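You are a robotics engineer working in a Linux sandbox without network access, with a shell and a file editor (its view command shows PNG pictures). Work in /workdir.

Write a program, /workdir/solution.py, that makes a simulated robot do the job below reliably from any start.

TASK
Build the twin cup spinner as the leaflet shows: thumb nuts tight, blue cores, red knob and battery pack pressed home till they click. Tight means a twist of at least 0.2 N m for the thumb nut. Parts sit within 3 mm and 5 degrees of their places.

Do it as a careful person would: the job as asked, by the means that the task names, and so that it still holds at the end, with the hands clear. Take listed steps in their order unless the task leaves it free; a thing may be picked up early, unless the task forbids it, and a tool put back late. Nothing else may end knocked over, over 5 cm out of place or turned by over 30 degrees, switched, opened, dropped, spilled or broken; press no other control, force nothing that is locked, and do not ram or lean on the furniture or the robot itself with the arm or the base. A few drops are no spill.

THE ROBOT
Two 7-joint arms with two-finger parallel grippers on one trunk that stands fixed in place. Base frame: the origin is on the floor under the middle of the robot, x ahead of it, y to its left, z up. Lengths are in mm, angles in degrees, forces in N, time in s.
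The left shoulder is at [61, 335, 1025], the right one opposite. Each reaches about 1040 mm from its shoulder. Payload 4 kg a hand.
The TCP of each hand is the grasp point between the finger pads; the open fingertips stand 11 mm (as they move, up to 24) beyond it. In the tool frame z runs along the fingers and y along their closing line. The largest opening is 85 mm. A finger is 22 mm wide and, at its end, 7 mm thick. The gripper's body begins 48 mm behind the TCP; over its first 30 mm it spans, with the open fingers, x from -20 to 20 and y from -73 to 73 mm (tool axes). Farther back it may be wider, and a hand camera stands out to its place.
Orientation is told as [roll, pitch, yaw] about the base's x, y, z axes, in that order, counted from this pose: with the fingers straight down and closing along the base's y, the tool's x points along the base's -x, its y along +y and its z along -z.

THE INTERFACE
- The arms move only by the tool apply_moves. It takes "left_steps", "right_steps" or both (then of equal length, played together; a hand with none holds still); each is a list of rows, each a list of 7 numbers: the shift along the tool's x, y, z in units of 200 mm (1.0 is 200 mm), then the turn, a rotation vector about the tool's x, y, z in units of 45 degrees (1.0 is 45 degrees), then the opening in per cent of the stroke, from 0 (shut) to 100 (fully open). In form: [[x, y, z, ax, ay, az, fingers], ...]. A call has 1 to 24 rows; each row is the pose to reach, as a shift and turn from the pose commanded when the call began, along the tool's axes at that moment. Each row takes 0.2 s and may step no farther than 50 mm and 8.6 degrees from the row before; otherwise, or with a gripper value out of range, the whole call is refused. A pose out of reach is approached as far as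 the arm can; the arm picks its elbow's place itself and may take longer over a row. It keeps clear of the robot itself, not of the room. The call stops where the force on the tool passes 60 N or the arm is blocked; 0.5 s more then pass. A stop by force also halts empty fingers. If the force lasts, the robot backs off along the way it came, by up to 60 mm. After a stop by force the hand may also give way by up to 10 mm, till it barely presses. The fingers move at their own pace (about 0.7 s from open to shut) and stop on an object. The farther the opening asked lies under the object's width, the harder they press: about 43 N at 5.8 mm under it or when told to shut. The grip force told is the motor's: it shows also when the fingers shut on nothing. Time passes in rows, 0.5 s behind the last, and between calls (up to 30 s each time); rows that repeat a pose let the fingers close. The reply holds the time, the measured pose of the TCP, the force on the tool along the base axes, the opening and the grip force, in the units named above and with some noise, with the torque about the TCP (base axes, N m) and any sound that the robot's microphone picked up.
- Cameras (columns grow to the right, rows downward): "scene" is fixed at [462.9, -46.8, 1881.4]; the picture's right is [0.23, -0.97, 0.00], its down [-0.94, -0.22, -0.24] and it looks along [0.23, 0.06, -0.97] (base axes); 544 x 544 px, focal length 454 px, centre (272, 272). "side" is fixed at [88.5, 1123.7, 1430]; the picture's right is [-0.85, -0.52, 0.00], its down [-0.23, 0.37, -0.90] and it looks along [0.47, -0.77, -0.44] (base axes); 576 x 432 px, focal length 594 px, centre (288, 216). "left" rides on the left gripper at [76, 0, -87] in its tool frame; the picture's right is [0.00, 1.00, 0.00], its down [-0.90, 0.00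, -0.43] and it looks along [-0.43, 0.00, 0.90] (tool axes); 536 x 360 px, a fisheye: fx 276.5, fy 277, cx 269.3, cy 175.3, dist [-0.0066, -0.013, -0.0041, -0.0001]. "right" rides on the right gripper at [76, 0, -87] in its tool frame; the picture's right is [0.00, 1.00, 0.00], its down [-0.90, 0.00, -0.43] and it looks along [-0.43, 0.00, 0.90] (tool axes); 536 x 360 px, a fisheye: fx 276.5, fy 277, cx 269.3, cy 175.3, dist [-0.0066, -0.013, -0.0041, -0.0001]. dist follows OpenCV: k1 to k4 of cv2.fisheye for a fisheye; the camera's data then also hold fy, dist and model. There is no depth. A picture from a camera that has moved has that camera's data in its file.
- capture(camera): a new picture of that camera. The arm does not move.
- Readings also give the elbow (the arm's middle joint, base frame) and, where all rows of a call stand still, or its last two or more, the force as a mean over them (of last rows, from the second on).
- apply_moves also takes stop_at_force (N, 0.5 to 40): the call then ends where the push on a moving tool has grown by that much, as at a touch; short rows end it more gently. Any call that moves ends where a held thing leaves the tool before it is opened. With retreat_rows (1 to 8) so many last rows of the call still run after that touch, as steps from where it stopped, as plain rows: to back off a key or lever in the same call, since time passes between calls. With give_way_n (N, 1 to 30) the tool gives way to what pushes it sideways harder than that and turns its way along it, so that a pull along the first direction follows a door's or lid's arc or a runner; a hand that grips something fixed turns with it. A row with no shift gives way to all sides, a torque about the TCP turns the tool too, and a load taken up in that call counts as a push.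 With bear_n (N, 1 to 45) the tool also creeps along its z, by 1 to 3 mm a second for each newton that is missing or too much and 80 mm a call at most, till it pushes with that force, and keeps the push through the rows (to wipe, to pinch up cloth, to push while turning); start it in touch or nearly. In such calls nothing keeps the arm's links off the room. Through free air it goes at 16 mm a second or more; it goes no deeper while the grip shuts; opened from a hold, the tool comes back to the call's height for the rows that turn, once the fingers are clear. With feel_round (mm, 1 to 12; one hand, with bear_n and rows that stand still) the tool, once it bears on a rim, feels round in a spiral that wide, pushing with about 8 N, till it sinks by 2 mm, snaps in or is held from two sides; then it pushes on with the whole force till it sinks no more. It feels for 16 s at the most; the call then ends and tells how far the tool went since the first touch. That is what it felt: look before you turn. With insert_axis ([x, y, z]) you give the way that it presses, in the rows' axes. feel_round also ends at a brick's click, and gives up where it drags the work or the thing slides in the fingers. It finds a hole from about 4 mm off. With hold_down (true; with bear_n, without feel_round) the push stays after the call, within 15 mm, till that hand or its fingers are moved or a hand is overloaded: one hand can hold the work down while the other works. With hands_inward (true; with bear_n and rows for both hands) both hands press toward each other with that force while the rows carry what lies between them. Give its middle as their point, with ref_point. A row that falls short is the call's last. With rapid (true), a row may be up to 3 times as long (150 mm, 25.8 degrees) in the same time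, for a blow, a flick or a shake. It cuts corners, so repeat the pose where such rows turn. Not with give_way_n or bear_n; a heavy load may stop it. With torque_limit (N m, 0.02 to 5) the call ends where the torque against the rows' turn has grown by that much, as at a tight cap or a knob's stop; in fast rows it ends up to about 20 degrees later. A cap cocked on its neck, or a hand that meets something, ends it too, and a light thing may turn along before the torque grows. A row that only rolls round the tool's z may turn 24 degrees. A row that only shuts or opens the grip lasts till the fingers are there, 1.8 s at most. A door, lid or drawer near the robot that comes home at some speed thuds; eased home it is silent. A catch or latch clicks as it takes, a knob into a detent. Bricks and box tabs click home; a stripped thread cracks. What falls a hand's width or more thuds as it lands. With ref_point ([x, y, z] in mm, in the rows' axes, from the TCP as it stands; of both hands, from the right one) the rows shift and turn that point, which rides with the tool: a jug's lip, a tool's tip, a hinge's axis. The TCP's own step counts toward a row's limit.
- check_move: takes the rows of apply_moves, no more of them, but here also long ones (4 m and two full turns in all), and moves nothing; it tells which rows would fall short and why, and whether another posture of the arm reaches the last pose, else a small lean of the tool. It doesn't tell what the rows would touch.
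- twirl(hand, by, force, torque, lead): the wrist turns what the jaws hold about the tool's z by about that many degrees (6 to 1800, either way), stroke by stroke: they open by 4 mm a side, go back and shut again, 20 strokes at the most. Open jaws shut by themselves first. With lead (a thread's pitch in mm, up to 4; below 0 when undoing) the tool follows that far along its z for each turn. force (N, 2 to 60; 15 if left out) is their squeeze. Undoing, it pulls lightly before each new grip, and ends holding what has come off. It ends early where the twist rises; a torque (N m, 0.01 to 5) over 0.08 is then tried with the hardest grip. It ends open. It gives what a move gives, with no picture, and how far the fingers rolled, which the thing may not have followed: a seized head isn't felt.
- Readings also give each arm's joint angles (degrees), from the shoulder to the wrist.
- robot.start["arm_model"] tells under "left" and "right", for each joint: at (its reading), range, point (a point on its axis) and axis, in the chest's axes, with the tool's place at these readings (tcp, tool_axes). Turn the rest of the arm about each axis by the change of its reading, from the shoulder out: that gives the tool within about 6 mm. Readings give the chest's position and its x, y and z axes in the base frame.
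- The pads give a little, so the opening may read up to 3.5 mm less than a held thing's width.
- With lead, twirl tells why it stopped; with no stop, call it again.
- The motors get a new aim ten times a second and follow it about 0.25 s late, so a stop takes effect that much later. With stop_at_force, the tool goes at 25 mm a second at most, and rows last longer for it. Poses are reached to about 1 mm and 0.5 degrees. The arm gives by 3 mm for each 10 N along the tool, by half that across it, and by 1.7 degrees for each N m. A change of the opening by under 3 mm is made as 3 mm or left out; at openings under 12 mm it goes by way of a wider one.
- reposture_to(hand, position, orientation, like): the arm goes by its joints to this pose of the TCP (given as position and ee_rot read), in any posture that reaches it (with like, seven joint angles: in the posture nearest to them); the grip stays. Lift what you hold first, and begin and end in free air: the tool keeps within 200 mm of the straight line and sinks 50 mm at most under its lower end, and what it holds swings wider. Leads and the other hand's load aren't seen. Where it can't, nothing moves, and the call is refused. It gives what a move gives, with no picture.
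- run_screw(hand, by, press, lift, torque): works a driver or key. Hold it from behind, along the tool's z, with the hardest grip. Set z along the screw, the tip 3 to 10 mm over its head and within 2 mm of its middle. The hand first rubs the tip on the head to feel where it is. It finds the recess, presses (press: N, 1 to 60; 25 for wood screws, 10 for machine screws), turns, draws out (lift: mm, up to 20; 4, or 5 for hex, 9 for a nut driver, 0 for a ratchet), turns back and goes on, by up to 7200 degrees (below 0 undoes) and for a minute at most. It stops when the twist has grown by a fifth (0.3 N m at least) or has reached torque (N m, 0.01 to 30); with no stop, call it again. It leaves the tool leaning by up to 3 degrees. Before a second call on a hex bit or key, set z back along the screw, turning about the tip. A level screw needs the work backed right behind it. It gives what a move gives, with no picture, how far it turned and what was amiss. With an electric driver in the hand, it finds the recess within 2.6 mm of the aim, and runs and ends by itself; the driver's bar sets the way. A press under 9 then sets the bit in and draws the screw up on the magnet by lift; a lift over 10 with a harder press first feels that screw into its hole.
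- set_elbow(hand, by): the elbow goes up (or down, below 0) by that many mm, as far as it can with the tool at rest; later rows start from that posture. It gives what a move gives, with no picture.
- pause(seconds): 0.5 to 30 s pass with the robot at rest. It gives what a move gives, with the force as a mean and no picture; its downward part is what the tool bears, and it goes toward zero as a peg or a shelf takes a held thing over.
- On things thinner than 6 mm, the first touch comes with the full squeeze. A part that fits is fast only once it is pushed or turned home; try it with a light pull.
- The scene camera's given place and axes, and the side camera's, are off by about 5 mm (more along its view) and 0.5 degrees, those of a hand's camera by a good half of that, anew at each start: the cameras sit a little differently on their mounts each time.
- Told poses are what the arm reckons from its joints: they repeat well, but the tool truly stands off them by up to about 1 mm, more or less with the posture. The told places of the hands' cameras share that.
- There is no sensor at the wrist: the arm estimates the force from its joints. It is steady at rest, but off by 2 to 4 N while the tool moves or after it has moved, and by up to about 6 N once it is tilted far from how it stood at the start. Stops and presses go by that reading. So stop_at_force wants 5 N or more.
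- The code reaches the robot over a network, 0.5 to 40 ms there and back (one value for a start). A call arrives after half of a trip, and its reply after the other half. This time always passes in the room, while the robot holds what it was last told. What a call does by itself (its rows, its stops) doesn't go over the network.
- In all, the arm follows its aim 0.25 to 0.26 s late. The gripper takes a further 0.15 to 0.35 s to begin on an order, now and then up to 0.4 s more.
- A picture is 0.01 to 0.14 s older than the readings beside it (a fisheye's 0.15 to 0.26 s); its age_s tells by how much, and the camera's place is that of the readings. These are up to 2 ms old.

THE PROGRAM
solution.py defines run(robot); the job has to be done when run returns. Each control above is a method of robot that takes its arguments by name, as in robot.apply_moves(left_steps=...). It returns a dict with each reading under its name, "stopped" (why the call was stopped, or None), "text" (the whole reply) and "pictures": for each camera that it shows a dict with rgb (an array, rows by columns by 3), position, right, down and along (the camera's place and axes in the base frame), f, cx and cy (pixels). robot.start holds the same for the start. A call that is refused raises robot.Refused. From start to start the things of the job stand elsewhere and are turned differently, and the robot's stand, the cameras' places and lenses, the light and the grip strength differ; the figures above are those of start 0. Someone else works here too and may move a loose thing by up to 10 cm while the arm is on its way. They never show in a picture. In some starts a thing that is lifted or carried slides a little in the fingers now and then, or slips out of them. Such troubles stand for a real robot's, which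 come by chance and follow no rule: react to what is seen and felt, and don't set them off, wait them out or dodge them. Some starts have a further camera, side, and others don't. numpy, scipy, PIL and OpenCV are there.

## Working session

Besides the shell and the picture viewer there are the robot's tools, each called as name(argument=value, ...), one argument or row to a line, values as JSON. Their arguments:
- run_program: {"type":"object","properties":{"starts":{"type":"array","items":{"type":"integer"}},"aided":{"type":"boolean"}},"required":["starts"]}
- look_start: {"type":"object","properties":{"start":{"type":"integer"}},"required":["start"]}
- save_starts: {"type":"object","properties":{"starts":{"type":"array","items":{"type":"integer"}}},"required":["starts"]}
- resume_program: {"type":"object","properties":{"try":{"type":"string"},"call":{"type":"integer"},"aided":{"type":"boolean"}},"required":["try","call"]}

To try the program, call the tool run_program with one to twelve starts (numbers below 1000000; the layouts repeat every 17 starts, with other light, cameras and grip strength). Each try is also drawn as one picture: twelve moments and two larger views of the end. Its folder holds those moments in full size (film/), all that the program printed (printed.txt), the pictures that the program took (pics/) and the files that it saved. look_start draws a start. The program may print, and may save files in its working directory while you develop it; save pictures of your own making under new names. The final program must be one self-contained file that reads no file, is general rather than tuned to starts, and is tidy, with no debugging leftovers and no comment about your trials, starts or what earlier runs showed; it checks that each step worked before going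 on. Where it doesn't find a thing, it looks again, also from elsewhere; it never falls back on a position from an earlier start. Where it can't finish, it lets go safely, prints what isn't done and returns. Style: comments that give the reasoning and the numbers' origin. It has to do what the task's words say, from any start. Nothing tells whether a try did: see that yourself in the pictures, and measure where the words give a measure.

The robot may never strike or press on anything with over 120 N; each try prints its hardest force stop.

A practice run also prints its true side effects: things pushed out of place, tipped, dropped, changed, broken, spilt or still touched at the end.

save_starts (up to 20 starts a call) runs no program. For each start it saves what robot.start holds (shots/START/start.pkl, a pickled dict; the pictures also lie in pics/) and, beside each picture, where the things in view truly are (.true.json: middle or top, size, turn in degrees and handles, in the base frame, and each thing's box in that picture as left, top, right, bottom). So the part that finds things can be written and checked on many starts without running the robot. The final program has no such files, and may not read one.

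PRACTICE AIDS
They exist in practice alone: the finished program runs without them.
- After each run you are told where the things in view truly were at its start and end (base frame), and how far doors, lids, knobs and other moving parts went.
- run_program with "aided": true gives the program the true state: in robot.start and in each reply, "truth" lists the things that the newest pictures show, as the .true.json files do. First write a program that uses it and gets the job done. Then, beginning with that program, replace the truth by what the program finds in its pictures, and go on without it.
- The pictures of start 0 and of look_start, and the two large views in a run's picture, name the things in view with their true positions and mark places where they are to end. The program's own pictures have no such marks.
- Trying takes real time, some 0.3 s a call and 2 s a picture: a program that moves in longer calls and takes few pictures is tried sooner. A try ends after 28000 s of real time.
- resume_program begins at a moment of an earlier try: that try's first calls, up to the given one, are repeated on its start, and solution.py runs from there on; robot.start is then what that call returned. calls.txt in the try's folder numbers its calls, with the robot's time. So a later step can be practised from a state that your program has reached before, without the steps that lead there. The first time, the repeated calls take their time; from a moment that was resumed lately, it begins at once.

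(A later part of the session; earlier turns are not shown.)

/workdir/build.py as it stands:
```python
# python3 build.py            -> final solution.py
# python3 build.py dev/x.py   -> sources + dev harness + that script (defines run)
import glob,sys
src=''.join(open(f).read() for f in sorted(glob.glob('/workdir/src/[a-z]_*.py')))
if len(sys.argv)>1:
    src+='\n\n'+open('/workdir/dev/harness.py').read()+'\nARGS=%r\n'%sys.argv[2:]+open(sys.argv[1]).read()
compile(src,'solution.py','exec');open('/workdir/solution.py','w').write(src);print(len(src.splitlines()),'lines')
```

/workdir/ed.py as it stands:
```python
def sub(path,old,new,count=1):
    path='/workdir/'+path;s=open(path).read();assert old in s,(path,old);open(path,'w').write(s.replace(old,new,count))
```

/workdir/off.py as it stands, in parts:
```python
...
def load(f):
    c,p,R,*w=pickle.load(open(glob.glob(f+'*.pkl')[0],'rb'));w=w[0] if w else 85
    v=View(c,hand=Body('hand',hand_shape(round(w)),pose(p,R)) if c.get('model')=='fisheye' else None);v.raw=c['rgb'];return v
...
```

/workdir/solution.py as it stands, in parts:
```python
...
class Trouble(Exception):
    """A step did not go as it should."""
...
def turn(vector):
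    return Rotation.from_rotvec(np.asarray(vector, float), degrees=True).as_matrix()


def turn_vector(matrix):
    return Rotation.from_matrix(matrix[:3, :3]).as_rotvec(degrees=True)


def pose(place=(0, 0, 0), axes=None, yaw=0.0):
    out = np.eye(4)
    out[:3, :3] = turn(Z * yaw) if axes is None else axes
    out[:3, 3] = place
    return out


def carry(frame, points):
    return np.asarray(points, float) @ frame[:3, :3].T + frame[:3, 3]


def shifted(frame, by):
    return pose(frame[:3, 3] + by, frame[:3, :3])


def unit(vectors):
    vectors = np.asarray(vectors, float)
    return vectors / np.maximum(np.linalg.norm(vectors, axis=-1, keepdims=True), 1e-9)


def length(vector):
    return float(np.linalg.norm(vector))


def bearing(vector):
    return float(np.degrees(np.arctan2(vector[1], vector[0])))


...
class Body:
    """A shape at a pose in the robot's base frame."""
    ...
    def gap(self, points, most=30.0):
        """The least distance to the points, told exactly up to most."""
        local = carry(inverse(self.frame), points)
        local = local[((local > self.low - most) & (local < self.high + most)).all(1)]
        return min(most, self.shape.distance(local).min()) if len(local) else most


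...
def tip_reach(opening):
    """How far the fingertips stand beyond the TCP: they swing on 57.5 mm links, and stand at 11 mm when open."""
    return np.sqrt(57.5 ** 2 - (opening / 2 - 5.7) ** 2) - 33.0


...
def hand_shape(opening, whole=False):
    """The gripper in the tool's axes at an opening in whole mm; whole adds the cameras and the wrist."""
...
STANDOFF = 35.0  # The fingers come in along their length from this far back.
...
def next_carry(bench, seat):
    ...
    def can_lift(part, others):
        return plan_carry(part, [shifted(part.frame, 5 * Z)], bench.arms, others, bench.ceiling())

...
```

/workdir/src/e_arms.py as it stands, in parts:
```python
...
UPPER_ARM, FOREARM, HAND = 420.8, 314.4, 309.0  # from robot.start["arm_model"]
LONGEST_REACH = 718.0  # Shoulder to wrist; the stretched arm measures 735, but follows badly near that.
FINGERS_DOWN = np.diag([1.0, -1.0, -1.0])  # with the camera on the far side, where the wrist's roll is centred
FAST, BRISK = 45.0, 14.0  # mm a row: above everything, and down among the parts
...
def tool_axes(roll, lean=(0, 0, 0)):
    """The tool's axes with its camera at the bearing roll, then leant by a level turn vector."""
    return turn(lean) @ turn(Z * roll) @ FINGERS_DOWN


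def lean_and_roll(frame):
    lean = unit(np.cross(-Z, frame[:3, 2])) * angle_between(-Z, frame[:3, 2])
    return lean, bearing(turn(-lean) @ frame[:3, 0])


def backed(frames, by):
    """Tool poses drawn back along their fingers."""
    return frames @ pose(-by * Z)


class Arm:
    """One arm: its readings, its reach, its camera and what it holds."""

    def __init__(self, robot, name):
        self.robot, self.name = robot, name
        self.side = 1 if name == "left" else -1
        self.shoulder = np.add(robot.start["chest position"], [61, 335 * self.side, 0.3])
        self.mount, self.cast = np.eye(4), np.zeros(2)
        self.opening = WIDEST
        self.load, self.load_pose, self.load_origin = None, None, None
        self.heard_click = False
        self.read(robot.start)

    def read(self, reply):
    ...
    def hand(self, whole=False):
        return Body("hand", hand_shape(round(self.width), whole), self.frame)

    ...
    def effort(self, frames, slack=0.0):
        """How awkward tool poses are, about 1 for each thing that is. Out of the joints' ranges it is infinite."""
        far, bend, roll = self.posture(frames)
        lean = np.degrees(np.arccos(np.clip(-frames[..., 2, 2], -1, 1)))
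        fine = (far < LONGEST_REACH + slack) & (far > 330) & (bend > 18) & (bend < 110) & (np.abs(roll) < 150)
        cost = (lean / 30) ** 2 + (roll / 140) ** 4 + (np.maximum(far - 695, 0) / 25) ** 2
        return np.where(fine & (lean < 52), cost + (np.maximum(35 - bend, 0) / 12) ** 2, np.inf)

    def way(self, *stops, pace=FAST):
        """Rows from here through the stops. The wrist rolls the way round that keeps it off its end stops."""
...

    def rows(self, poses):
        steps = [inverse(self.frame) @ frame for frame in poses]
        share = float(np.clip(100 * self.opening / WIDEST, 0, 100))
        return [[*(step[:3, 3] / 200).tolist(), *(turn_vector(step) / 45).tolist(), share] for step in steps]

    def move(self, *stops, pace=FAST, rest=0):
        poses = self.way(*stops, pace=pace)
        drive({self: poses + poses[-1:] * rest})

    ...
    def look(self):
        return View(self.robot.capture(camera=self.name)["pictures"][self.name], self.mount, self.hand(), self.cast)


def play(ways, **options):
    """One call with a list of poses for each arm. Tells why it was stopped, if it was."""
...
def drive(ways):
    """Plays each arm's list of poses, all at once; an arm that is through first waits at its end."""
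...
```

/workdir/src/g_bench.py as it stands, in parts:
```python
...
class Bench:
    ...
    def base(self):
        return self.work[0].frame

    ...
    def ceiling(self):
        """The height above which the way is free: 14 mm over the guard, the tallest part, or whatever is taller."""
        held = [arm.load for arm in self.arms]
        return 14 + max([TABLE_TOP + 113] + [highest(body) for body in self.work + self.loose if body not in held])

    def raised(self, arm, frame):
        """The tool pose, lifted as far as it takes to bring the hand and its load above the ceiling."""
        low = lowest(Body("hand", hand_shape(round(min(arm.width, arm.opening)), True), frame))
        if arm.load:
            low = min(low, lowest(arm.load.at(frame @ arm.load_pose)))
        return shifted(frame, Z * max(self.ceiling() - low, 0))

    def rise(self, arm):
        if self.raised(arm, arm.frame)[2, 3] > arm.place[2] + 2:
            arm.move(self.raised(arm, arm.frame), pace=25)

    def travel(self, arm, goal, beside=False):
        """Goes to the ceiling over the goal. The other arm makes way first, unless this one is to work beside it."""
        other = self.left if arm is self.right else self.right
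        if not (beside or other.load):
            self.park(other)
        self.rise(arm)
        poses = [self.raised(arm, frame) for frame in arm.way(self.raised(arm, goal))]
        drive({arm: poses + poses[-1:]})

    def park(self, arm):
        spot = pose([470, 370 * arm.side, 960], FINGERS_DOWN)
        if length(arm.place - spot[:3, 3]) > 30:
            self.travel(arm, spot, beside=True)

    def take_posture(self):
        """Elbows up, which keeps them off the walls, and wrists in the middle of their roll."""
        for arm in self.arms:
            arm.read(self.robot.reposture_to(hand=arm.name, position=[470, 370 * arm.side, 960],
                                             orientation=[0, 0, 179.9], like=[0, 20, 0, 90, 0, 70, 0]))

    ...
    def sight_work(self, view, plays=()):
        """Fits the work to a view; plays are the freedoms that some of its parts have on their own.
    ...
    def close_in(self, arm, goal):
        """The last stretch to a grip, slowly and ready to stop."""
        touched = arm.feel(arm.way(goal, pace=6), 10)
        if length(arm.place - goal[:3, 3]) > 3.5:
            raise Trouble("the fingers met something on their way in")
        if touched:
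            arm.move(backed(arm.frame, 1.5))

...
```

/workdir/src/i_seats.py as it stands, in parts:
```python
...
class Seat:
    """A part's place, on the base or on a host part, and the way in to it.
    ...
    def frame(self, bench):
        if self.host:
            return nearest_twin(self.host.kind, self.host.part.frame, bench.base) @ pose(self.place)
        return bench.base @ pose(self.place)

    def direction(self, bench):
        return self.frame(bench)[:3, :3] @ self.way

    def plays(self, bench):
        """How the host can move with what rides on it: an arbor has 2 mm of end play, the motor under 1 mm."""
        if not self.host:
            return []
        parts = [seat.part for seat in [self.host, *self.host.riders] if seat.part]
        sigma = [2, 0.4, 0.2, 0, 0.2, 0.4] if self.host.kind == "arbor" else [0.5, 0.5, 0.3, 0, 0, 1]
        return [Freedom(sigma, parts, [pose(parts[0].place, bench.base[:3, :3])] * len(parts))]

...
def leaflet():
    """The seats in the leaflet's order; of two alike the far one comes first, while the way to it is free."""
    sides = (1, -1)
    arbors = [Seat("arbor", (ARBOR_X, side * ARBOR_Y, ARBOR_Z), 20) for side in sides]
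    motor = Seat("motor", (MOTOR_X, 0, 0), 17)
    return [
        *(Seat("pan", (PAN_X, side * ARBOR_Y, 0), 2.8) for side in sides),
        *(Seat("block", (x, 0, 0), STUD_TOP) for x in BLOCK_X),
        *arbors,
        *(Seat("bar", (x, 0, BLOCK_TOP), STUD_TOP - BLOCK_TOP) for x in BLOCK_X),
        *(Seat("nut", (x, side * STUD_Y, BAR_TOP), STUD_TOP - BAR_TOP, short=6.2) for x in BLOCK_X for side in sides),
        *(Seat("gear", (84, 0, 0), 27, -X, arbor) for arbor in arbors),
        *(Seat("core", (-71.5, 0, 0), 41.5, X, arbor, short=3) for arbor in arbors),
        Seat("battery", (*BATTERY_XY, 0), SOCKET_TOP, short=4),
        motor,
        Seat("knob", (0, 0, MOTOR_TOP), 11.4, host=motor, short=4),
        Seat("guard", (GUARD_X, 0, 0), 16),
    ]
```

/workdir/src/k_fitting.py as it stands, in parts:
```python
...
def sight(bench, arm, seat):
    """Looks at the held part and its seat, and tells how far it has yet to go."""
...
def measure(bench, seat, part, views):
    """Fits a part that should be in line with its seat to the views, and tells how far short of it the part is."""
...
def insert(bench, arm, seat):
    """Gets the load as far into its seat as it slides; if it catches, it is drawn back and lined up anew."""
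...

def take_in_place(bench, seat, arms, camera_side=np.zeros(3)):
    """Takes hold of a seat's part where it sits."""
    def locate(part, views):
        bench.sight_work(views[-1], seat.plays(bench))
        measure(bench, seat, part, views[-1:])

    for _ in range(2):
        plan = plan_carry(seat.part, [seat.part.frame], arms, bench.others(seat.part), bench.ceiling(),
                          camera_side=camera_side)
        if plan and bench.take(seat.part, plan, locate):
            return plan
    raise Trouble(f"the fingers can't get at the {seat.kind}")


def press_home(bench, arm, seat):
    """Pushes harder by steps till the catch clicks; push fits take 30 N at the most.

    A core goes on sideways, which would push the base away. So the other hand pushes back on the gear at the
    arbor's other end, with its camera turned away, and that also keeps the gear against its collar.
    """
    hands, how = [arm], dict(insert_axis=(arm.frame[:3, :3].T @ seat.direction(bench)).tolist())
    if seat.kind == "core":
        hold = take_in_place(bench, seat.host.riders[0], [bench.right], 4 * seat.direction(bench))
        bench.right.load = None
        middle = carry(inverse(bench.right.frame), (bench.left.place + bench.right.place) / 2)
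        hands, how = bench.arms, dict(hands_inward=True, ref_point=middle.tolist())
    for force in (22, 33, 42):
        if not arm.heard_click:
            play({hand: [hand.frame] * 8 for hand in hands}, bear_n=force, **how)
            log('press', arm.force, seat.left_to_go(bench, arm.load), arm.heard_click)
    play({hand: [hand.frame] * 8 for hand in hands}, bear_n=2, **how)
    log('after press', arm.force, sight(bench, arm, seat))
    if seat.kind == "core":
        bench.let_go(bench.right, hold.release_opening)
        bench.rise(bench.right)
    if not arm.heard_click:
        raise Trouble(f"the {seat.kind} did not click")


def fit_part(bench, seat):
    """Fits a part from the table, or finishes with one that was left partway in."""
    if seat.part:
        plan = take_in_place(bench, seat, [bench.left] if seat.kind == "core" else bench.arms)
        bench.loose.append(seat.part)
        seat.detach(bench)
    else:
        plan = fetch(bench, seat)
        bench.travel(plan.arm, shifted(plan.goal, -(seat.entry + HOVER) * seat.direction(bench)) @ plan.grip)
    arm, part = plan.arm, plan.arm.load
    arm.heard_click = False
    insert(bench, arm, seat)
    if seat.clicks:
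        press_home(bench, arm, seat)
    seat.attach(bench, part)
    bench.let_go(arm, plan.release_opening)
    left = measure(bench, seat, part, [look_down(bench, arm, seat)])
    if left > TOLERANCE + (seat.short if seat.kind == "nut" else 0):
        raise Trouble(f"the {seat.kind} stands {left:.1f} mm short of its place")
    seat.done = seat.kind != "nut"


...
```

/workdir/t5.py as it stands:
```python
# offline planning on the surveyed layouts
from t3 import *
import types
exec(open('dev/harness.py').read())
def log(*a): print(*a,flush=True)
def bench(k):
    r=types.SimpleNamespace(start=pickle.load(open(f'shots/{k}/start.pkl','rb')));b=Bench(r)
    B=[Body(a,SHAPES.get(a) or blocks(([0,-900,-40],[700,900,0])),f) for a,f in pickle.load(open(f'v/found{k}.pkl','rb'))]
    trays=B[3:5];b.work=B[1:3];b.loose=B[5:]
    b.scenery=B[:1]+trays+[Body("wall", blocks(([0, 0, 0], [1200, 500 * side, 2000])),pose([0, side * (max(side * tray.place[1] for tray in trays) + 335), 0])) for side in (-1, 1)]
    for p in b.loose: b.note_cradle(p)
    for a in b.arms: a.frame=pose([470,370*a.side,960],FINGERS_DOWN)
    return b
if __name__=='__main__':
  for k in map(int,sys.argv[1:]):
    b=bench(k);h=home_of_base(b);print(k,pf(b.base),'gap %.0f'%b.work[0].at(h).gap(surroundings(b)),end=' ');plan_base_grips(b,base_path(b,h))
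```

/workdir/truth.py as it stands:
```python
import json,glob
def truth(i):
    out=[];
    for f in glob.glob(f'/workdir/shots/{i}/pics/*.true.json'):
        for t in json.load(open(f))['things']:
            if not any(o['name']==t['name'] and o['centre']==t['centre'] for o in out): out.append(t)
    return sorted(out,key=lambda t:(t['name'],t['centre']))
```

resume_program(
  try="022_start0",
  call=431,
)

```text
start 0: the program ran to its end; ended at 1175 s after 126 calls; force stops 1, the hardest at 60 N; side effects: tt pack is still touched; picture: runs/027_start0/film.png
truly, at the start (base frame, mm): spinner base middle [718.0, 40.0, 790.0], turned -89.0 degrees; pink drip pan middle [645.0, 444.0, 757.0], turned -92.0 degrees; bearing block middle [752.0, -177.0, 778.0], turned -90.0 degrees; clamp bar middle [752.0, -277.0, 762.0], turned -90.0 degrees; white arbor middle [798.0, 374.0, 771.0], turned -111.0 degrees; yellow gear middle [617.0, -184.0, 796.0], turned 92.0 degrees; pink drip pan middle [641.0, 314.0, 757.0], turned -92.0 degrees; bearing block middle [752.0, -227.0, 778.0], turned -90.0 degrees; clamp bar middle [752.0, -324.0, 762.0], turned -90.0 degrees; white arbor middle [853.0, 372.0, 771.0], turned -111.0 degrees; yellow gear middle [617.0, -249.0, 796.0], turned 92.0 degrees; spinner motor middle [617.0, -361.0, 791.0], turned -90.0 degrees; gear guard middle [754.0, -382.0, 801.0], turned -90.0 degrees; blue cup core middle [725.0, 437.0, 792.0], turned 114.0 degrees; blue cup core middle [721.0, 317.0, 792.0], turned 112.0 degrees; thumb nut middle [581.0, 471.0, 755.0], turned -92.0 degrees
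truly, at the end (base frame, mm): spinner base middle [601.0, 30.0, 790.0], turned -91.0 degrees; pink drip pan middle [558.0, 134.0, 765.0], turned -91.0 degrees; bearing block middle [601.0, 64.0, 786.0], turned -91.0 degrees; clamp bar middle [601.0, 65.0, 820.0], turned -91.0 degrees; white arbor middle [556.0, 53.0, 808.0], turned -1.0 degrees; yellow gear middle [644.0, -47.0, 807.0], turned -180.0 degrees; pink drip pan middle [648.0, 132.0, 765.0], turned -91.0 degrees; bearing block middle [600.0, -16.0, 786.0], turned -91.0 degrees; clamp bar middle [600.0, -15.0, 820.0], turned -91.0 degrees; white arbor middle [646.0, 53.0, 808.0], turned -1.0 degrees; yellow gear middle [554.0, -45.0, 807.0], turned -2.0 degrees; spinner motor middle [617.0, -361.0, 791.0], turned -90.0 degrees; gear guard middle [781.0, -467.0, 793.0], turned -90.0 degrees; blue cup core middle [557.0, 155.0, 808.0], turned 179.0 degrees; blue cup core middle [648.0, 154.0, 808.0], turned 0.0 degrees; thumb nut middle [676.0, -17.0, 831.0], turned -155.0 degrees
Traceback (most recent call last):
  File "solution.py", line 2174, in run
    log('--- seat',n,s.kind);complete(b,s);save_state(b,f'{n}')
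                             ~~~~~~~~^^^^^
  File "solution.py", line 2074, in complete
    fit_part(bench, seat)
    ~~~~~~~~^^^^^^^^^^^^^
  File "solution.py", line 2006, in fit_part
    plan = fetch(bench, seat)
  File "solution.py", line 1870, in fetch
    bench.set_down(plan.arm, plan.goal, plan.release_opening)
    ~~~~~~~~~~~~~~^^^^^^^^^^^^^^^^^^^^^^^^^^^^^^^^^^^^^^^^^^^
  File "solution.py", line 1556, in set_down
    self.travel(arm, goal @ inverse(arm.load_pose))
    ~~~~~~~~~~~^^^^^^^^^^^^^^^^^^^^^^^^^^^^^^^^^^^^
  File "solution.py", line 1394, in travel
    drive({arm: poses + poses[-1:]})
    ~~~~~^^^^^^^^^^^^^^^^^^^^^^^^^^^
  File "solution.py", line 1197, in drive
    raise Trouble(f"a move was stopped: {stopped}")
<run_path>.Trouble: a move was stopped: stopped in row 15 (left hand): the force on the tool passed its limit at 60 N (the readings are from after the stop) (hand on the other arm); the commanded pose is now the measured one
```

```bash
cd /workdir && sed -n '/--- seat 14/,$p' runs/027_start0/log.txt | grep -v -E "^  view|^work|^review|^load" | sed "s/'ref_point': [^}]*//" | cut -c1-200 | head -120
```

```text
--- seat 14 core
plan core left cost -1.0 w 55.9 open 70/64 at [-28.  -0.  -7.] | lean 0 roll -92 far 667 | lean 0 roll -91 far 624 0.2s
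plan core left cost -0.8 w 55.9 open 70/64 at [-28.  -0.  -7.] | lean 0 roll -92 far 678 | lean 0 roll -91 far 624 0.1s
  #481 t1053 13 r  469.8 -370.8 960.4 | 0.0 0.1 -179.9 F -1.3 -0.2 0.8 w 84.7 
  #482 t1056 13 l  721.6 315.4 878.0 | 0.0 0.2 88.3 F 0.8 0.3 -0.1 w 85.1 
  #484 t1058 4 l  721.0 315.1 839.0 | 0.0 -0.1 88.4 F 0.5 3.4 -1.3 w 70.3 
  #486 t1060 6 l {'stop_at_force': 10} 720.8 314.5 803.7 | 0.1 -0.3 88.3 F -0.3 1.5 1.2 w 70.3 
  #487 t1062 1 l  720.8 314.9 804.1 | -0.1 0.0 88.2 F 0.5 0.9 0.8 w 55.9 
  #488 t1063 4 l  720.6 315.3 819.1 | 0.0 0.1 88.3 F -0.2 0.0 -0.9 w 55.9 
  #489 t1065 4 l  721.1 314.1 907.7 | 0.0 0.1 88.2 F -0.8 1.6 -1.5 w 55.9 
  #490 t1066 4 l  649.9 211.4 907.9 | 0.2 0.1 89.1 F 2.0 2.5 1.4 w 55.9 
  #491 t1068 8 l  650.4 211.6 819.9 | 0.1 0.1 89.1 F 1.3 3.1 0.9 w 55.9 
sight core left 60.57 [-0.    2.51 -1.71] [-0.   -0.24 -0.2 ] host [-0.78 -0.19  0.06] [-0.   -0.24  0.37]
  #493 t1070 2 l  647.7 201.5 822.3 | 0.1 0.2 89.2 F -0.1 1.5 -0.7 w 55.9 
sight core left 50.58 [ 0.   -0.03  0.96] [-0.   -0.28 -0.11] host [-0.83 -0.24  0.06] [ 0.   -0.22  0.42]
  #495 t1072 3 l  646.7 194.8 821.2 | 0.2 -0.4 89.1 F 0.2 0.9 -0.1 w 55.9 
  #496 t1076 24 l {'stop_at_force': 8} 647.8 152.8 821.0 | 0.3 -0.4 89.7 F -0.2 2.7 -0.7 w 55.9 stopped in row 21 (left hand): FORCE; 
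measure core left 0.40 [ 0.    0.33 -0.77] [0.   0.24 0.21] 0.75/155
sight core left 0.40 [ 0.    0.33 -0.77] [0.   0.24 0.21] host [-0.86 -0.12  0.13] [-0.   -0.14  0.27]
plan gear right cost -1.7 w 62.5 open 76/70 at [ 7.46 -0.   -5.91] | lean 10 roll -90 far 638 | lean 10 roll -90 far 638 0.2s
  #498 t1080 13 r  644.9 -48.4 880.4 | 0.0 -9.7 89.5 F -1.6 -1.5 0.8 w 84.7 
measure gear left 1.90 [0.   0.02 0.  ] [ 0.    0.22 -0.16] 0.71/204
  #500 t1082 3 r  644.5 -50.9 855.2 | -0.5 -10.3 89.2 F -1.0 -1.4 0.2 w 76.8 
measure gear left 1.85 [ 0.   -0.06 -0.05] [-0.    0.11  0.15] 0.70/207
  #502 t1085 6 r {'stop_at_force': 10} 644.1 -45.1 820.7 | -0.1 -10.2 89.1 F -1.2 -0.9 -0.2 w 76.8 
  #503 t1087 1 r  644.4 -45.2 820.7 | -0.1 -10.2 89.1 F -0.9 -1.0 -0.3 w 61.6 
  #504 t1089 8 l {'bear_n': 22, 'hands_inward': True, } 648.1 151.3 821.2 | 0.4 -0.8 89.6 F -2.2 22.9 0.9 w 55.9 
  #504 t1089 8 r {'bear_n': 22, 'hands_inward': True, } 645.4 -44.6 820.5 | 0.2 -9.1 88.6 F -7.0 -21.8 5.3 w 61.6 
     >> ['heard: snap']
press [-2.2 22.9  0.9] 0.5937669005647203 True
  #505 t1091 8 l {'bear_n': 2, 'hands_inward': True, } 646.9 152.2 821.7 | 0.2 -0.3 89.3 F 0.1 1.5 -1.0 w 55.9 
  #505 t1091 8 r {'bear_n': 2, 'hands_inward': True, } 644.2 -46.2 821.1 | -0.1 -10.2 89.1 F -1.3 -1.5 -0.3 w 61.6 
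measure core left 1.09 [ 0.   -0.22  0.35] [-0.    0.07  0.01] 0.78/155
sight core left 1.09 [ 0.   -0.22  0.35] [-0.    0.07  0.01] host [0.19 0.08 0.2 ] [-0.   -0.07  0.13]
after press [ 0.1  1.5 -1. ] 1.0929027129116513
  #507 t1093 1 r  644.2 -46.3 820.9 | -0.1 -10.2 89.1 F -2.0 -1.8 -0.6 w 70.3 
  #508 t1094 4 r  644.5 -52.0 855.4 | -0.2 -10.2 89.1 F -0.2 -0.6 -0.1 w 70.3 
  #509 t1095 2 r  643.8 -51.7 885.1 | -0.1 -10.2 89.1 F -1.0 0.3 -0.8 w 70.3 
  #510 t1096 1 l  647.8 152.4 822.4 | 0.0 0.2 89.4 F -1.3 -0.1 0.0 w 64.2 
  #511 t1098 4 l  647.5 152.7 857.3 | 0.0 0.2 89.4 F -0.2 1.8 -1.5 w 64.2 
  #512 t1099 4 l  648.0 152.4 884.9 | 0.0 0.2 89.4 F 1.5 -0.5 -1.3 w 85.1 
measure core left 1.46 [ 0.   -0.19 -0.4 ] [ 0.    0.2  -0.02] 0.87/187
=== STATE 14 call 513 t 1099 real 227
--- seat 15 core
plan core left cost -1.0 w 55.9 open 70/64 at [-28.  -0.  -7.] | lean 0 roll -92 far 678 | lean 0 roll -91 far 539 0.1s
  #514 t1103 13 r  470.2 -370.2 960.2 | -0.2 0.1 179.9 F -1.2 -0.7 -0.2 w 70.3 
  #515 t1105 8 l  724.9 435.0 878.8 | 0.0 0.0 88.2 F -0.9 0.9 1.3 w 85.1 
  #517 t1106 4 l  724.6 434.0 839.0 | 0.0 0.0 88.2 F 0.9 1.4 0.6 w 70.3 
  #519 t1109 6 l {'stop_at_force': 10} 724.5 434.6 803.7 | 0.1 0.0 88.2 F 1.4 0.6 0.5 w 70.3 
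  #520 t1110 1 l  724.9 434.7 804.6 | 0.0 0.0 88.2 F -0.2 1.7 1.3 w 55.9 
  #521 t1112 4 l  724.8 435.0 819.6 | 0.0 0.0 88.2 F 1.5 -0.1 -1.8 w 55.9 
  #522 t1113 4 l  724.8 434.3 907.7 | 0.1 0.0 88.2 F 0.6 0.3 -1.2 w 55.9 
  #523 t1115 8 l  559.1 210.6 909.1 | 0.1 0.0 88.8 F -0.6 1.1 -0.5 w 55.9 
  #524 t1117 8 l  559.7 212.1 820.8 | 0.2 0.0 88.8 F -1.5 0.7 0.3 w 55.9 
sight core left 58.86 [ 0.    1.35 -1.18] [-0.  -0.1 -0.3] host [-0.37 -0.5  -0.14] [ 0.   -0.06  0.09]
  #526 t1119 2 l  558.2 202.2 822.0 | 0.2 0.0 89.4 F 1.5 1.7 -0.6 w 55.9 
sight core left 49.35 [-0.    0.29  0.33] [ 0.   -0.23  0.25] host [-0.29 -0.56 -0.13] [ 0.   -0.03  0.09]
  #528 t1120 2 l  558.1 198.1 822.3 | 0.2 0.0 88.9 F 2.3 1.4 -1.1 w 55.9 
  #529 t1125 24 l {'stop_at_force': 8} 557.3 154.3 821.2 | -0.2 -0.6 89.4 F -0.3 3.0 -1.2 w 55.9 stopped in row 20 (left hand): FORCE; 
measure core left 0.91 [ 0.   -0.04 -0.97] [-0.    0.42  0.28] 0.77/153
sight core left 0.91 [ 0.   -0.04 -0.97] [-0.    0.42  0.28] host [-0.29 -0.44 -0.06] [-0.    0.03 -0.  ]
plan gear right cost -1.7 w 62.5 open 76/70 at [ 7.46 -0.   -5.91] | lean 10 roll -91 far 556 | lean 10 roll -91 far 556 0.2s
  #531 t1129 13 r  553.8 -47.9 884.3 | -0.2 -9.9 88.8 F -0.3 -1.2 0.1 w 85.1 
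measure gear left 1.14 [-0.    0.06  0.11] [0.   0.08 0.02] 0.69/193
  #533 t1131 4 r  554.2 -50.9 855.2 | -0.1 -10.3 89.3 F -1.2 -0.9 0.9 w 76.4 
measure gear left 1.19 [0.   0.05 0.1 ] [-0.   -0.05  0.02] 0.71/208
  #535 t1134 6 r {'stop_at_force': 10} 553.6 -42.8 819.9 | -0.2 -9.8 88.8 F -1.5 -0.3 1.0 w 76.4 
  #536 t1136 1 r  553.7 -42.9 820.1 | -0.2 -9.8 88.8 F -1.3 -0.3 1.0 w 62.3 
  #537 t1138 8 l {'bear_n': 22, 'hands_inward': True, } 558.2 153.6 821.4 | 0.0 -1.1 89.5 F -1.6 21.3 1.4 w 55.9 
  #537 t1138 8 r {'bear_n': 22, 'hands_inward': True, } 555.0 -42.5 820.3 | 0.1 -8.9 88.4 F -6.9 -21.6 4.4 w 62.3 
press [-1.6 21.3  1.4] 2.0192885161782645 False
  #538 t1140 8 l {'bear_n': 33, 'hands_inward': True, } 558.3 152.5 821.4 | 0.1 -1.9 89.7 F -2.6 32.9 3.2 w 55.9 
  #538 t1140 8 r {'bear_n': 33, 'hands_inward': True, } 555.2 -41.8 820.3 | 0.4 -7.9 88.2 F -10.0 -33.6 6.9 w 62.3 
     >> ['heard: snap']
press [-2.6 32.9  3.2] 1.1212996039237717 True
  #539 t1143 8 l {'bear_n': 2, 'hands_inward': True, } 557.2 153.1 821.2 | -0.2 -1.2 89.3 F 0.4 2.7 -3.3 w 55.9 
  #539 t1143 8 r {'bear_n': 2, 'hands_inward': True, } 553.9 -41.6 821.0 | -0.2 -9.8 88.8 F 0.8 -1.7 0.8 w 62.3 
measure core left 1.79 [ 0.    0.03 -0.47] [-0.   -0.18 -0.25] 0.76/158
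sight core left 1.79 [ 0.    0.03 -0.47] [-0.   -0.18 -0.25] host [ 1.31 -0.45 -0.01] [-0.   -0.07  0.16]
after press [ 0.4  2.7 -3.3] 1.7865054946819283
  #541 t1144 1 r  553.5 -42.3 820.2 | -0.2 -9.8 88.9 F -0.9 -1.3 -1.0 w 70.7 
  #542 t1146 4 r  554.0 -48.3 855.5 | -0.3 -9.8 88.8 F -0.2 -1.2 -0.7 w 70.7 
  #543 t1147 2 r  554.0 -49.0 885.4 | -0.3 -9.7 88.8 F -1.3 -0.3 -0.6 w 70.7 
  #544 t1148 1 l  557.2 152.8 821.7 | 0.0 -0.3 89.3 F 0.6 0.4 -0.2 w 64.2 
  #545 t1149 4 l  556.9 153.0 856.4 | 0.0 -0.3 89.3 F -1.2 0.7 -1.5 w 64.2 
  #546 t1150 4 l  557.3 152.8 885.1 | 0.0 -0.3 89.3 F 0.1 -0.2 0.0 w 85.1 
measure core left 1.76 [ 0.    0.03 -0.42] [ 0.    0.03 -0.22] 0.87/186
=== STATE 15 call 547 t 1150 real 367
--- seat 16 battery
plan battery NONE 0.0s
plan battery right cost 1.8 w 39.6 open 54/48 at [-5. -0. 20.] | lean 1 roll -2 far 502 | lean 1 roll -2 far 502 0.2s
plan battery right cost 1.4 w 47.6 open 62/56 at [ 0.52  0.   15.02] | lean 5 roll 0 far 680 | lean 5 roll 89 far 521 0.1s
plan battery NONE 0.3s
plan battery right cost 1.1 w 47.6 open 62/56 at [-0.  0. 15.] | lean 0 roll 0 far 494 | lean 0 roll 89 far 534 0.1s
plan battery left cost 9.9 w 47.6 open 55/56 at [-1.41  0.   19.59] | lean 45 roll -92 far 671 | lean 45 roll 180 far 673 0.3s
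plan battery right cost 1.2 w 47.6 open 62/56 at [-0.  0. 15.] | lean 0 roll 0 far 658 | lean 0 roll 89 far 534 0.1s
plan battery left cost 10.2 w 47.6 open 55/56 at [-1.41  0.   19.59] | lean 45 roll -92 far 671 | lean 45 roll 180 far 666 0.3s
plan battery right cost 3.7 w 47.6 open 62/56 at [ 0.35  0.   19.03] | lean 10 roll 0 far 678 | lean 10 roll 89 far 510 0.4s
plan battery NONE 0.3s
plan battery right cost 2.1 w 47.6 open 62/56 at [ 0.69  0.   17.06] | lean 10 roll -90 far 692 | lean 10 roll -91 far 510 0.4s
plan battery right cost 11.1 w 47.6 open 55/56 at [-1.41  0.   19.59] | lean 45 roll -92 far 556 | lean 45 roll -90 far 675 0.3s
plan battery right cost 10.2 w 31.8 open 37/37 at [ 0.    2.   17.54] | lean 30 roll -90 far 690 | lean 30 roll 179 far 393 0.8s
plan battery NONE 0.3s
plan battery right cost 1.2 w 47.6 open 62/56 at [-0.  0. 15.] | lean 0 roll 90 far 695 | lean 0 roll 89 far 534 0.1s
plan battery right cost 11.1 w 47.6 open 55/56 at [-1.41  0.   19.59] | lean 45 roll -92 far 556 | lean 45 roll -90 far 678 0.3s
  #548 t1159 13 r  470.7 -369.6 959.6 | -0.4 -0.1 -180.0 F -0.9 0.1 -0.4 w 70.7 
  #549 t1162 12 l  556.5 -301.1 881.9 | 0.8 45.2 88.2 F 0.4 1.4 -0.1 w 85.1 
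  #551 t1164 7 l  557.2 -300.7 802.7 | 0.0 45.1 88.5 F 1.1 2.1 -0.8 w 54.3 
  #553 t1167 6 l {'stop_at_force': 10} 555.3 -324.8 779.1 | 0.0 45.1 88.0 F 1.4 0.7 -1.3 w 54.3 
  #554 t1169 1 l  555.3 -324.8 779.2 | -0.1 45.1 88.0 F -0.6 1.3 -1.3 w 47.9 
  #555 t1170 4 l  555.2 -325.2 793.9 | -0.1 45.0 88.0 F 0.5 1.0 -2.7 w 47.9 
  #556 t1172 5 l  555.0 -325.5 897.9 | -0.1 45.0 88.0 F 1.4 1.0 -1.6 w 47.9 
  #557 t1175 16 l  563.9 -279.6 924.4 | -17.4 -24.1 20.6 F 1.3 2.7 -3.1 w 47.9 stopped in row 15 (left hand): the force on the tool passed its limit at 60 N (the readings are from after the stop) (han
     >> ['stops so far: 1, the hardest at 60 N']
Traceback (most recent call last):
  File "solution.py", line 2174, in run
    log('--- seat',n,s.kind);complete(b,s);save_state(b,f'{n}')
                             ~~~~~~~~^^^^^
  File "solution.py", line 2074, in complete
    fit_part(bench, seat)
```

View /workdir/runs/027_start0/film.png

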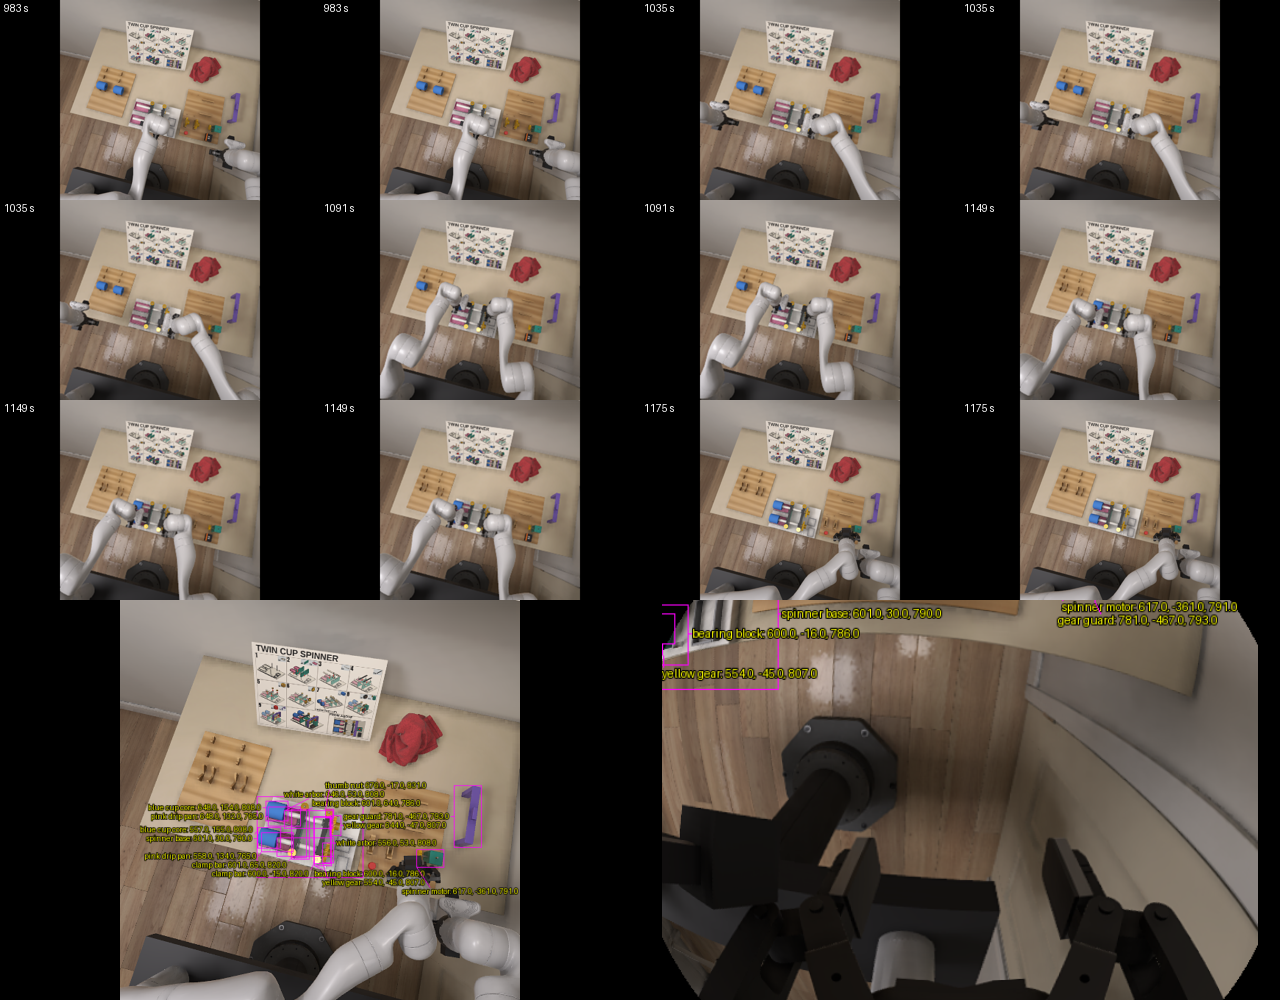

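```bash
cd /workdir && cat > /tmp/e1.py <<'EOF'
from ed import sub
s=open('src/k_fitting.py').read()
a=s.index('def press_home');b=s.index('def fit_part')
s=s[:a]+'''def press_home(bench, seat, hands, **how):
    """Pushes harder by steps till the catch clicks, and eases off again. Push fits take 30 N at the most."""
    for force in (22, 33, 42):
        if not any(hand.heard_click for hand in hands):
            play({hand: [hand.frame] * 8 for hand in hands}, bear_n=force, **how)
    play({hand: [hand.frame] * 8 for hand in hands}, bear_n=3, **how)
    if not any(hand.heard_click for hand in hands):
        raise Trouble(f"the {seat.kind} did not click")


def press_core(bench, seat):
    """A core goes on sideways, which would push the base away; so the right hand pushes back at the arbor's far end.

    Its open fingers stand astride the gear's hub and bear on the disc, which also puts the gear against its collar.
    """
    gear_seat, left, right = seat.host.riders[0], bench.left, bench.right

    def astride():
        # The tips lead by 5 degrees, so that they touch first, near the axis; they start 3 mm off the disc.
        axes = tool_axes(bearing(bench.base[:3, 0]), 5 * bench.base[:3, 1])
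        return backed(pose(carry(gear_seat.part.frame, 24 * X) - 4 * Z, axes), tip_reach(right.opening))

    right.opening, right.heard_click = 34, False
    bench.travel(right, backed(astride(), STANDOFF))
    right.move(backed(astride(), STANDOFF), pace=BRISK, rest=1)
    view = right.look()
    bench.sight_work(view, seat.plays(bench))
    measure(bench, gear_seat, gear_seat.part, [view])
    bench.close_in(right, astride())
    middle = carry(inverse(right.frame), (left.place + right.place) / 2)
    press_home(bench, seat, bench.arms, hands_inward=True, ref_point=middle.tolist())
    right.move(right.frame @ pose(7 * X), pace=3)
    right.move(backed(right.frame, STANDOFF), pace=10)
    view = right.look()
    bench.sight_work(view, seat.plays(bench))
    measure(bench, gear_seat, gear_seat.part, [view])
    bench.rise(right)
    # The arbor is left in the middle of its end play, for the sake of all three parts' places.
    for _ in range(3):
        sight(bench, left, seat)
        off = (seat.host.frame(bench)[:3, 3] - seat.host.part.place) @ seat.direction(bench)
        if abs(off) < 0.8:
            break
        left.move(shifted(left.frame, off * seat.direction(bench)), pace=1)


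'''+s[b:]
open('src/k_fitting.py','w').write(s)
sub('src/k_fitting.py','''    if seat.clicks:
        press_home(bench, arm, seat)
''','''    if seat.kind == "core":
        press_core(bench, seat)
    elif seat.clicks:
        press_home(bench, seat, [arm], insert_axis=(arm.frame[:3, :3].T @ seat.direction(bench)).tolist())
''')
sub('src/k_fitting.py','''def take_in_place(bench, seat, arms, camera_side=np.zeros(3)):''','''def take_in_place(bench, seat, arms):''')
sub('src/k_fitting.py','''bench.ceiling(),
                          camera_side=camera_side)''','''bench.ceiling())''')
sub('src/i_seats.py','''Seat("core", (-71.5, 0, 0), 41.5, X, arbor, short=3)''','''Seat("core", (-72.5, 0, 0), 40.5, X, arbor, short=1)''')
sub('src/e_arms.py','''    def rows(self, poses):''','''    def within_reach(self, frame):
        """The tool pose, drawn level toward the shoulder as far as the wrist needs."""
        span = frame[:3, 3] - HAND * frame[:3, 2] - self.shoulder
        most = np.sqrt((LONGEST_REACH + 7) ** 2 - span[2] ** 2)
        return shifted(frame, -unit(span * [1, 1, 0]) * max(length(span[:2]) - most, 0))

    def rows(self, poses):''')
sub('src/e_arms.py','''class Arm:''','''def bridged(poses):
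    """The poses with more between them wherever a step is too long for a row."""
    out = poses[:1]
    for start, end in zip(poses, poses[1:]):
        step = inverse(start) @ end
        count = int(length(step[:3, 3]) / (FAST + 3)) + 1
        out += [start @ pose(step[:3, 3] * t, turn(turn_vector(step) * t)) for t in np.arange(1, count + 1) / count]
    return out


class Arm:''')
sub('src/e_arms.py','''        self.mount, self.cast =''','''        self.perch = pose([430, 380 * self.side, 1080], FINGERS_DOWN)  # out of the other arm's way, wherever it reaches
        self.mount, self.cast =''')
sub('src/g_bench.py','''        poses = [self.raised(arm, frame) for frame in arm.way(self.raised(arm, goal))]
        drive({arm: poses + poses[-1:]})
''','''        poses = [arm.within_reach(self.raised(arm, frame)) for frame in arm.way(self.raised(arm, goal))]
        drive({arm: bridged([arm.frame] + poses + poses[-1:])[1:]})
''')
sub('src/g_bench.py','''        spot = pose([470, 370 * arm.side, 960], FINGERS_DOWN)
        if length(arm.place - spot[:3, 3]) > 30:
            self.travel(arm, spot, beside=True)
''','''        if length(arm.place - arm.perch[:3, 3]) > 30:
            self.travel(arm, arm.perch, beside=True)
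''')
sub('src/g_bench.py','''position=[470, 370 * arm.side, 960],''','''position=arm.perch[:3, 3].tolist(),''')
EOF
PYTHONPATH=. python3 /tmp/e1.py && python3 build.py && cat off.py | head -40 && cat > /tmp/c1.py <<'EOF'
import sys,pickle;sys.path.insert(0,'/workdir')
from solution import *
class R: start=pickle.load(open('/workdir/shots/0/start.pkl','rb'))
L,Rr=Arm(R,'left'),Arm(R,'right')
print([(j['range']) for j in R.start['arm_model']['left']['joints']] if 'joints' in R.start['arm_model']['left'] else R.start['arm_model']['left'].keys())
rng=np.random.default_rng(0)
for spot in ([470,-370,960],[430,-380,1080],[410,-400,1100]):
  parked=Body('hand',hand_shape(85,True),pose(spot,FINGERS_DOWN));res=[]
  for _ in range(30000):
    a=rng.uniform(0,6.3);f=pose([rng.uniform(505,700),rng.uniform(-480,-100),rng.uniform(770,950)],tool_axes(rng.uniform(-180,180),rng.uniform(0,52)*np.array([np.cos(a),np.sin(a),0])))
    if np.isfinite(L.effort(f,7)):
        h=Body('hand',hand_shape(85,True),f);res.append((parked.gap(h.skin,150),*f[:3,3],length(lean_and_roll(f)[0])))
  res.sort();print(spot,len(res),np.round(res[:3]))
EOF
OMP_NUM_THREADS=1 python3 /tmp/c1.py
```

```text
2114 lines
# offline helpers on top of the real sources
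import glob,pickle
for f in sorted(glob.glob('/workdir/src/[a-y]_*.py')): exec(compile(open(f).read(),f,'exec'))
np.set_printoptions(precision=2,suppress=True,linewidth=200)
def load(f):
    c,p,R,*w=pickle.load(open(glob.glob(f+'*.pkl')[0],'rb'));w=w[0] if w else 85
    v=View(c,hand=Body('hand',hand_shape(round(w)),pose(p,R)) if c.get('model')=='fisheye' else None);v.raw=c['rgb'];return v
def draw(view,bodies,others=None,s=3,box=None,gam=0.8):
    im=(255*(np.clip(view.rgb if not hasattr(view,'raw') else view.raw,0,255)[:,:,::-1]/255.)**gam).astype(np.uint8)
    im=cv2.resize(im,None,fx=s,fy=s,interpolation=cv2.INTER_CUBIC)
    for b in bodies:
        if not len(b.shape.edges): continue
        o=Outline(view,b,bodies if others is None else others,2)
        if not len(o.points): continue
        off,w=o.match(1.5)
        for p,f,q in zip(o.pixels,off,w):
            cv2.circle(im,tuple(int(x) for x in (p+.5)*s*4),3,(0,255,0) if abs(f)<.7 and q>.4 else (0,0,255),-1,cv2.LINE_AA,2)
    if box is not None: im=im[max(0,int(box[1]*s)):int(box[3]*s),max(0,int(box[0]*s)):int(box[2]*s)]
    return im
def tile(ims,cols,dst='/workdir/v/a.png'):
    h=max(i.shape[0] for i in ims);w=max(i.shape[1] for i in ims)
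    ims=[np.pad(i,((0,h-i.shape[0]),(0,w-i.shape[1]),(0,0))) for i in ims]
    while len(ims)%cols: ims.append(ims[0]*0)
    cv2.imwrite(dst,np.vstack([np.hstack(ims[i:i+cols]) for i in range(0,len(ims),cols)]))
dict_keys(['at', 'range', 'point', 'axis', 'slides', 'tcp', 'tool_axes'])
[470, -370, 960] 4435 [[ -46.  522. -464.  941.   43.]
 [ -44.  532. -366.  941.   38.]
 [ -43.  522. -375.  917.   38.]]
[430, -380, 1080] 4487 [[ -17.  539. -418.  929.   42.]
 [ -14.  570. -449.  938.   50.]
 [ -14.  517. -337.  920.   28.]]
[410, -400, 1100] 4351 [[  -8.  528. -112.  920.   40.]
 [  -8.  512. -157.  916.   37.]
 [  -8.  568. -347.  914.   41.]]
```

```bash
cd /workdir && cat > /tmp/c1.py <<'EOF'
import sys,pickle;sys.path.insert(0,'/workdir')
from solution import *
class R: start=pickle.load(open('/workdir/shots/0/start.pkl','rb'))
L,Rr=Arm(R,'left'),Arm(R,'right')
print(R.start['arm_model']['left']['range'])
rng=np.random.default_rng(0)
for spot in ([430,-380,1080],[400,-400,1130],[380,-420,1150]):
  parked=Body('hand',hand_shape(85,True),pose(spot,FINGERS_DOWN));res=[]
  for _ in range(40000):
    a=rng.uniform(0,6.3);f=pose([rng.uniform(505,700),rng.uniform(-480,-0),rng.uniform(770,935)],tool_axes(rng.uniform(-180,180),rng.uniform(0,52)*np.array([np.cos(a),np.sin(a),0])))
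    if np.isfinite(L.effort(f,7)):
        h=Body('hand',hand_shape(85,True),f);res.append((parked.gap(h.skin,150),*f[:3,3],length(lean_and_roll(f)[0]),*backed(f,HAND)[:3,3]))
  res=np.array(sorted(res))
  for lim in (-400,-220,-190,-160,-130): r=res[res[:,6]>lim];print(spot,lim,len(r),np.round(r[0]))
EOF
OMP_NUM_THREADS=1 python3 /tmp/c1.py
```

```text
[[-175.0, 175.0], [-126.0, 126.0], [-175.0, 175.0], [2.0, 145.0], [-175.0, 175.0], [-117.0, 117.0], [-175.0, 175.0]]
[430, -380, 1080] -400 8992 [ -18.  526. -114.  888.   43.  412. -290. 1116.]
[430, -380, 1080] -220 8178 [-1.000e+00  5.390e+02 -3.380e+02  9.280e+02  2.700e+01  4.640e+02
 -2.190e+02  1.203e+03]
[430, -380, 1080] -190 7630 [   2.  525. -319.  929.   29.  486. -176. 1200.]
[430, -380, 1080] -160 6902 [  14.  536. -308.  930.   34.  449. -159. 1187.]
[430, -380, 1080] -130 6105 [  41.  524. -255.  931.   35.  430. -106. 1185.]
[400, -400, 1130] -400 8899 [  -8.  536. -228.  874.   31.  394. -299. 1140.]
[400, -400, 1130] -220 8082 [  37.  518. -381.  922.   47.  359. -219. 1132.]
[400, -400, 1130] -190 7538 [  66.  526. -266.  929.   41.  341. -182. 1162.]
[400, -400, 1130] -160 6854 [  77.  525. -278.  920.   37.  385. -156. 1167.]
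[400, -400, 1130] -130 6031 [  99.  520. -235.  931.   29.  438. -109. 1201.]
[380, -420, 1150] -400 8824 [-1.000e+00  5.750e+02 -2.840e+02  9.270e+02  4.200e+01  3.690e+02
 -3.040e+02  1.157e+03]
[380, -420, 1150] -220 8064 [  69.  520.  -89.  931.   33.  407. -216. 1190.]
[380, -420, 1150] -190 7522 [  82.  506. -350.  931.   32.  514. -185. 1192.]
[380, -420, 1150] -160 6889 [ 112.  508. -262.  919.   28.  417. -147. 1191.]
[380, -420, 1150] -130 6067 [ 145.  541. -294.  881.   36.  475. -125. 1131.]
```

```bash
cd /workdir && sed -i 's/for spot in (.*):$/for spot in ([440,-410,1160],[430,-410,1180]):/' /tmp/c1.py && OMP_NUM_THREADS=1 python3 /tmp/c1.py; cat t3.py t6.py all.sh
```

```text
[[-175.0, 175.0], [-126.0, 126.0], [-175.0, 175.0], [2.0, 145.0], [-175.0, 175.0], [-117.0, 117.0], [-175.0, 175.0]]
[440, -410, 1160] -400 8992 [   6.  562. -139.  915.   39.  421. -276. 1154.]
[440, -410, 1160] -220 8178 [  52.  539. -338.  928.   27.  464. -219. 1203.]
[440, -410, 1160] -190 7630 [  57.  525. -319.  929.   29.  486. -176. 1200.]
[440, -410, 1160] -160 6902 [  69.  536. -308.  930.   34.  449. -159. 1187.]
[440, -410, 1160] -130 6105 [ 102.  520. -306.  908.   38.  499. -116. 1151.]
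[430, -410, 1180] -400 8899 [   8.  553. -210.  903.   32.  406. -285. 1164.]
[430, -410, 1180] -220 8082 [  66.  525.  -57.  909.   35.  446. -215. 1163.]
[430, -410, 1180] -190 7538 [  92.  561.  -57.  922.   35.  439. -183. 1176.]
[430, -410, 1180] -160 6854 [ 106.  510. -301.  916.   29.  513. -150. 1185.]
[430, -410, 1180] -130 6031 [ 118.  518. -255.  932.   27.  524. -114. 1207.]
from off import *
from truth import truth
import sys,time
def rundir(k): return glob.glob(f'/workdir/runs/00[89]_start{k}')[0] if k<13 else f'/workdir/runs/010_start{k}'
def survey(k):
    V=[[load(f'{rundir(k)}/v{n:03d}') for n in ns] for ns in (range(1,7),range(7,13))]
    for vs in V:
        cast=np.median(np.vstack([v.table_hues() for v in vs]),axis=0)-TABLE_TINT
        m=Freedom([2.5,2.5,2.5,.3,.3,.3],vs,[v.frame for v in vs]);pp=[(v,Body('fingers',pad_edges(85.1),v.hand.frame)) for v in vs]
        search(pp,m,[7,7,6,0,0,0],[]);fit(pp,[m],[])
        for v in vs: v.cast=cast
    vs=V[0]+V[1];table=find_table(vs);work,s=find_base(vs,table);trays=find_boards('tray',2,vs,table)
    known=[table]+work+trays
    M=calibrate(V,[work]+[[t] for t in trays],known)
    pickle.dump(([(v.frame,v.cast) for v in vs],[(b.kind,b.frame) for b in known],M),open(f'v/cal{k}.pkl','wb'))
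    return vs,known,s,M
def cached(k):
    vs=[load(f'{rundir(k)}/v{n:03d}') for n in range(1,13)];a,b,M=pickle.load(open(f'/workdir/v/cal{k}.pkl','rb'))
    for v,(f,c) in zip(vs,a): v.frame,v.cast=f,c
    return vs,[Body(k,SHAPES.get(k) or blocks(([0,-900,-40],[700,900,0])),f) for k,f in b]
if __name__=='__main__':
  for k in map(int,sys.argv[1:]):
    t=time.time();vs,known,s,M=survey(k);T=[x for x in truth(k) if 'base' in x['name']][0]
    print(k,'front',known[0].place[0],'base err',known[1].place[:2]-T['centre'][:2],round(wrapped(bearing(known[1].frame[:3,0])-T['yaw']),1),'%.2f'%s,[(*b.place[:2].round().tolist(),round(bearing(b.frame[:3,0])),round(support(b,facing(vs,b,most=6),known),2).item()) for b in known[3:]],'%.0fs'%(time.time()-t))
# dry run of the whole plan on the surveyed layouts
from t5 import *
import t5
QUIET=[True]
def dry(k):
    b=bench(k);vs,_=cached(k);b.clutter=find_clutter(vs,b.known);b.set_base(home_of_base(b));out=[f'== {k} home y {b.base[1,3]:.0f}']
    t5.log=lambda *a:None
    for s in leaflet():
        t=time.process_time();line=s.kind
        try:
            for _ in range(5):
                part,plan,final=next_carry(b,s);f=lambda g:'%.0f/%.0f'%(length(lean_and_roll(g)[0]),lean_and_roll(g)[1])
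                line+=f' [{"" if final else part.kind+"->"+str(plan.goal[:3,3].round())} {plan.arm.name[0]} c{plan.cost:.1f} w{plan.width:.0f} {f(part.frame@plan.grip)} {f(plan.goal@plan.grip)}]'
                part.frame=plan.goal;plan.arm.frame=plan.goal@plan.grip
                if final: b.loose.remove(part);b.work.append(part);s.part=part;break
        except Trouble as e:
            line+=' TROUBLE '+str(e);s.part=Body(s.kind,SHAPES[s.kind],s.frame(b));b.work.append(s.part)
        out.append(line+' %.0fs'%(time.process_time()-t))
    print(*[l for l in out if '-v' in sys.argv or '==' in l or '->' in l or 'TROUBLE' in l or max(map(float,re.findall(r' c(-?[0-9.]+)',l)))>5],sep='\n',flush=True)
import re
if __name__=='__main__':
    for k in sys.argv[1:]:
        if k!='-v': dry(int(k))
export OMP_NUM_THREADS=1 OPENBLAS_NUM_THREADS=1
python3 $1 0 1 2 3 4 5 6 7 8 > v/o1.txt 2>&1 & python3 $1 9 10 11 12 13 14 15 16 > v/o2.txt 2>&1; wait; cat v/o1.txt v/o2.txt
```

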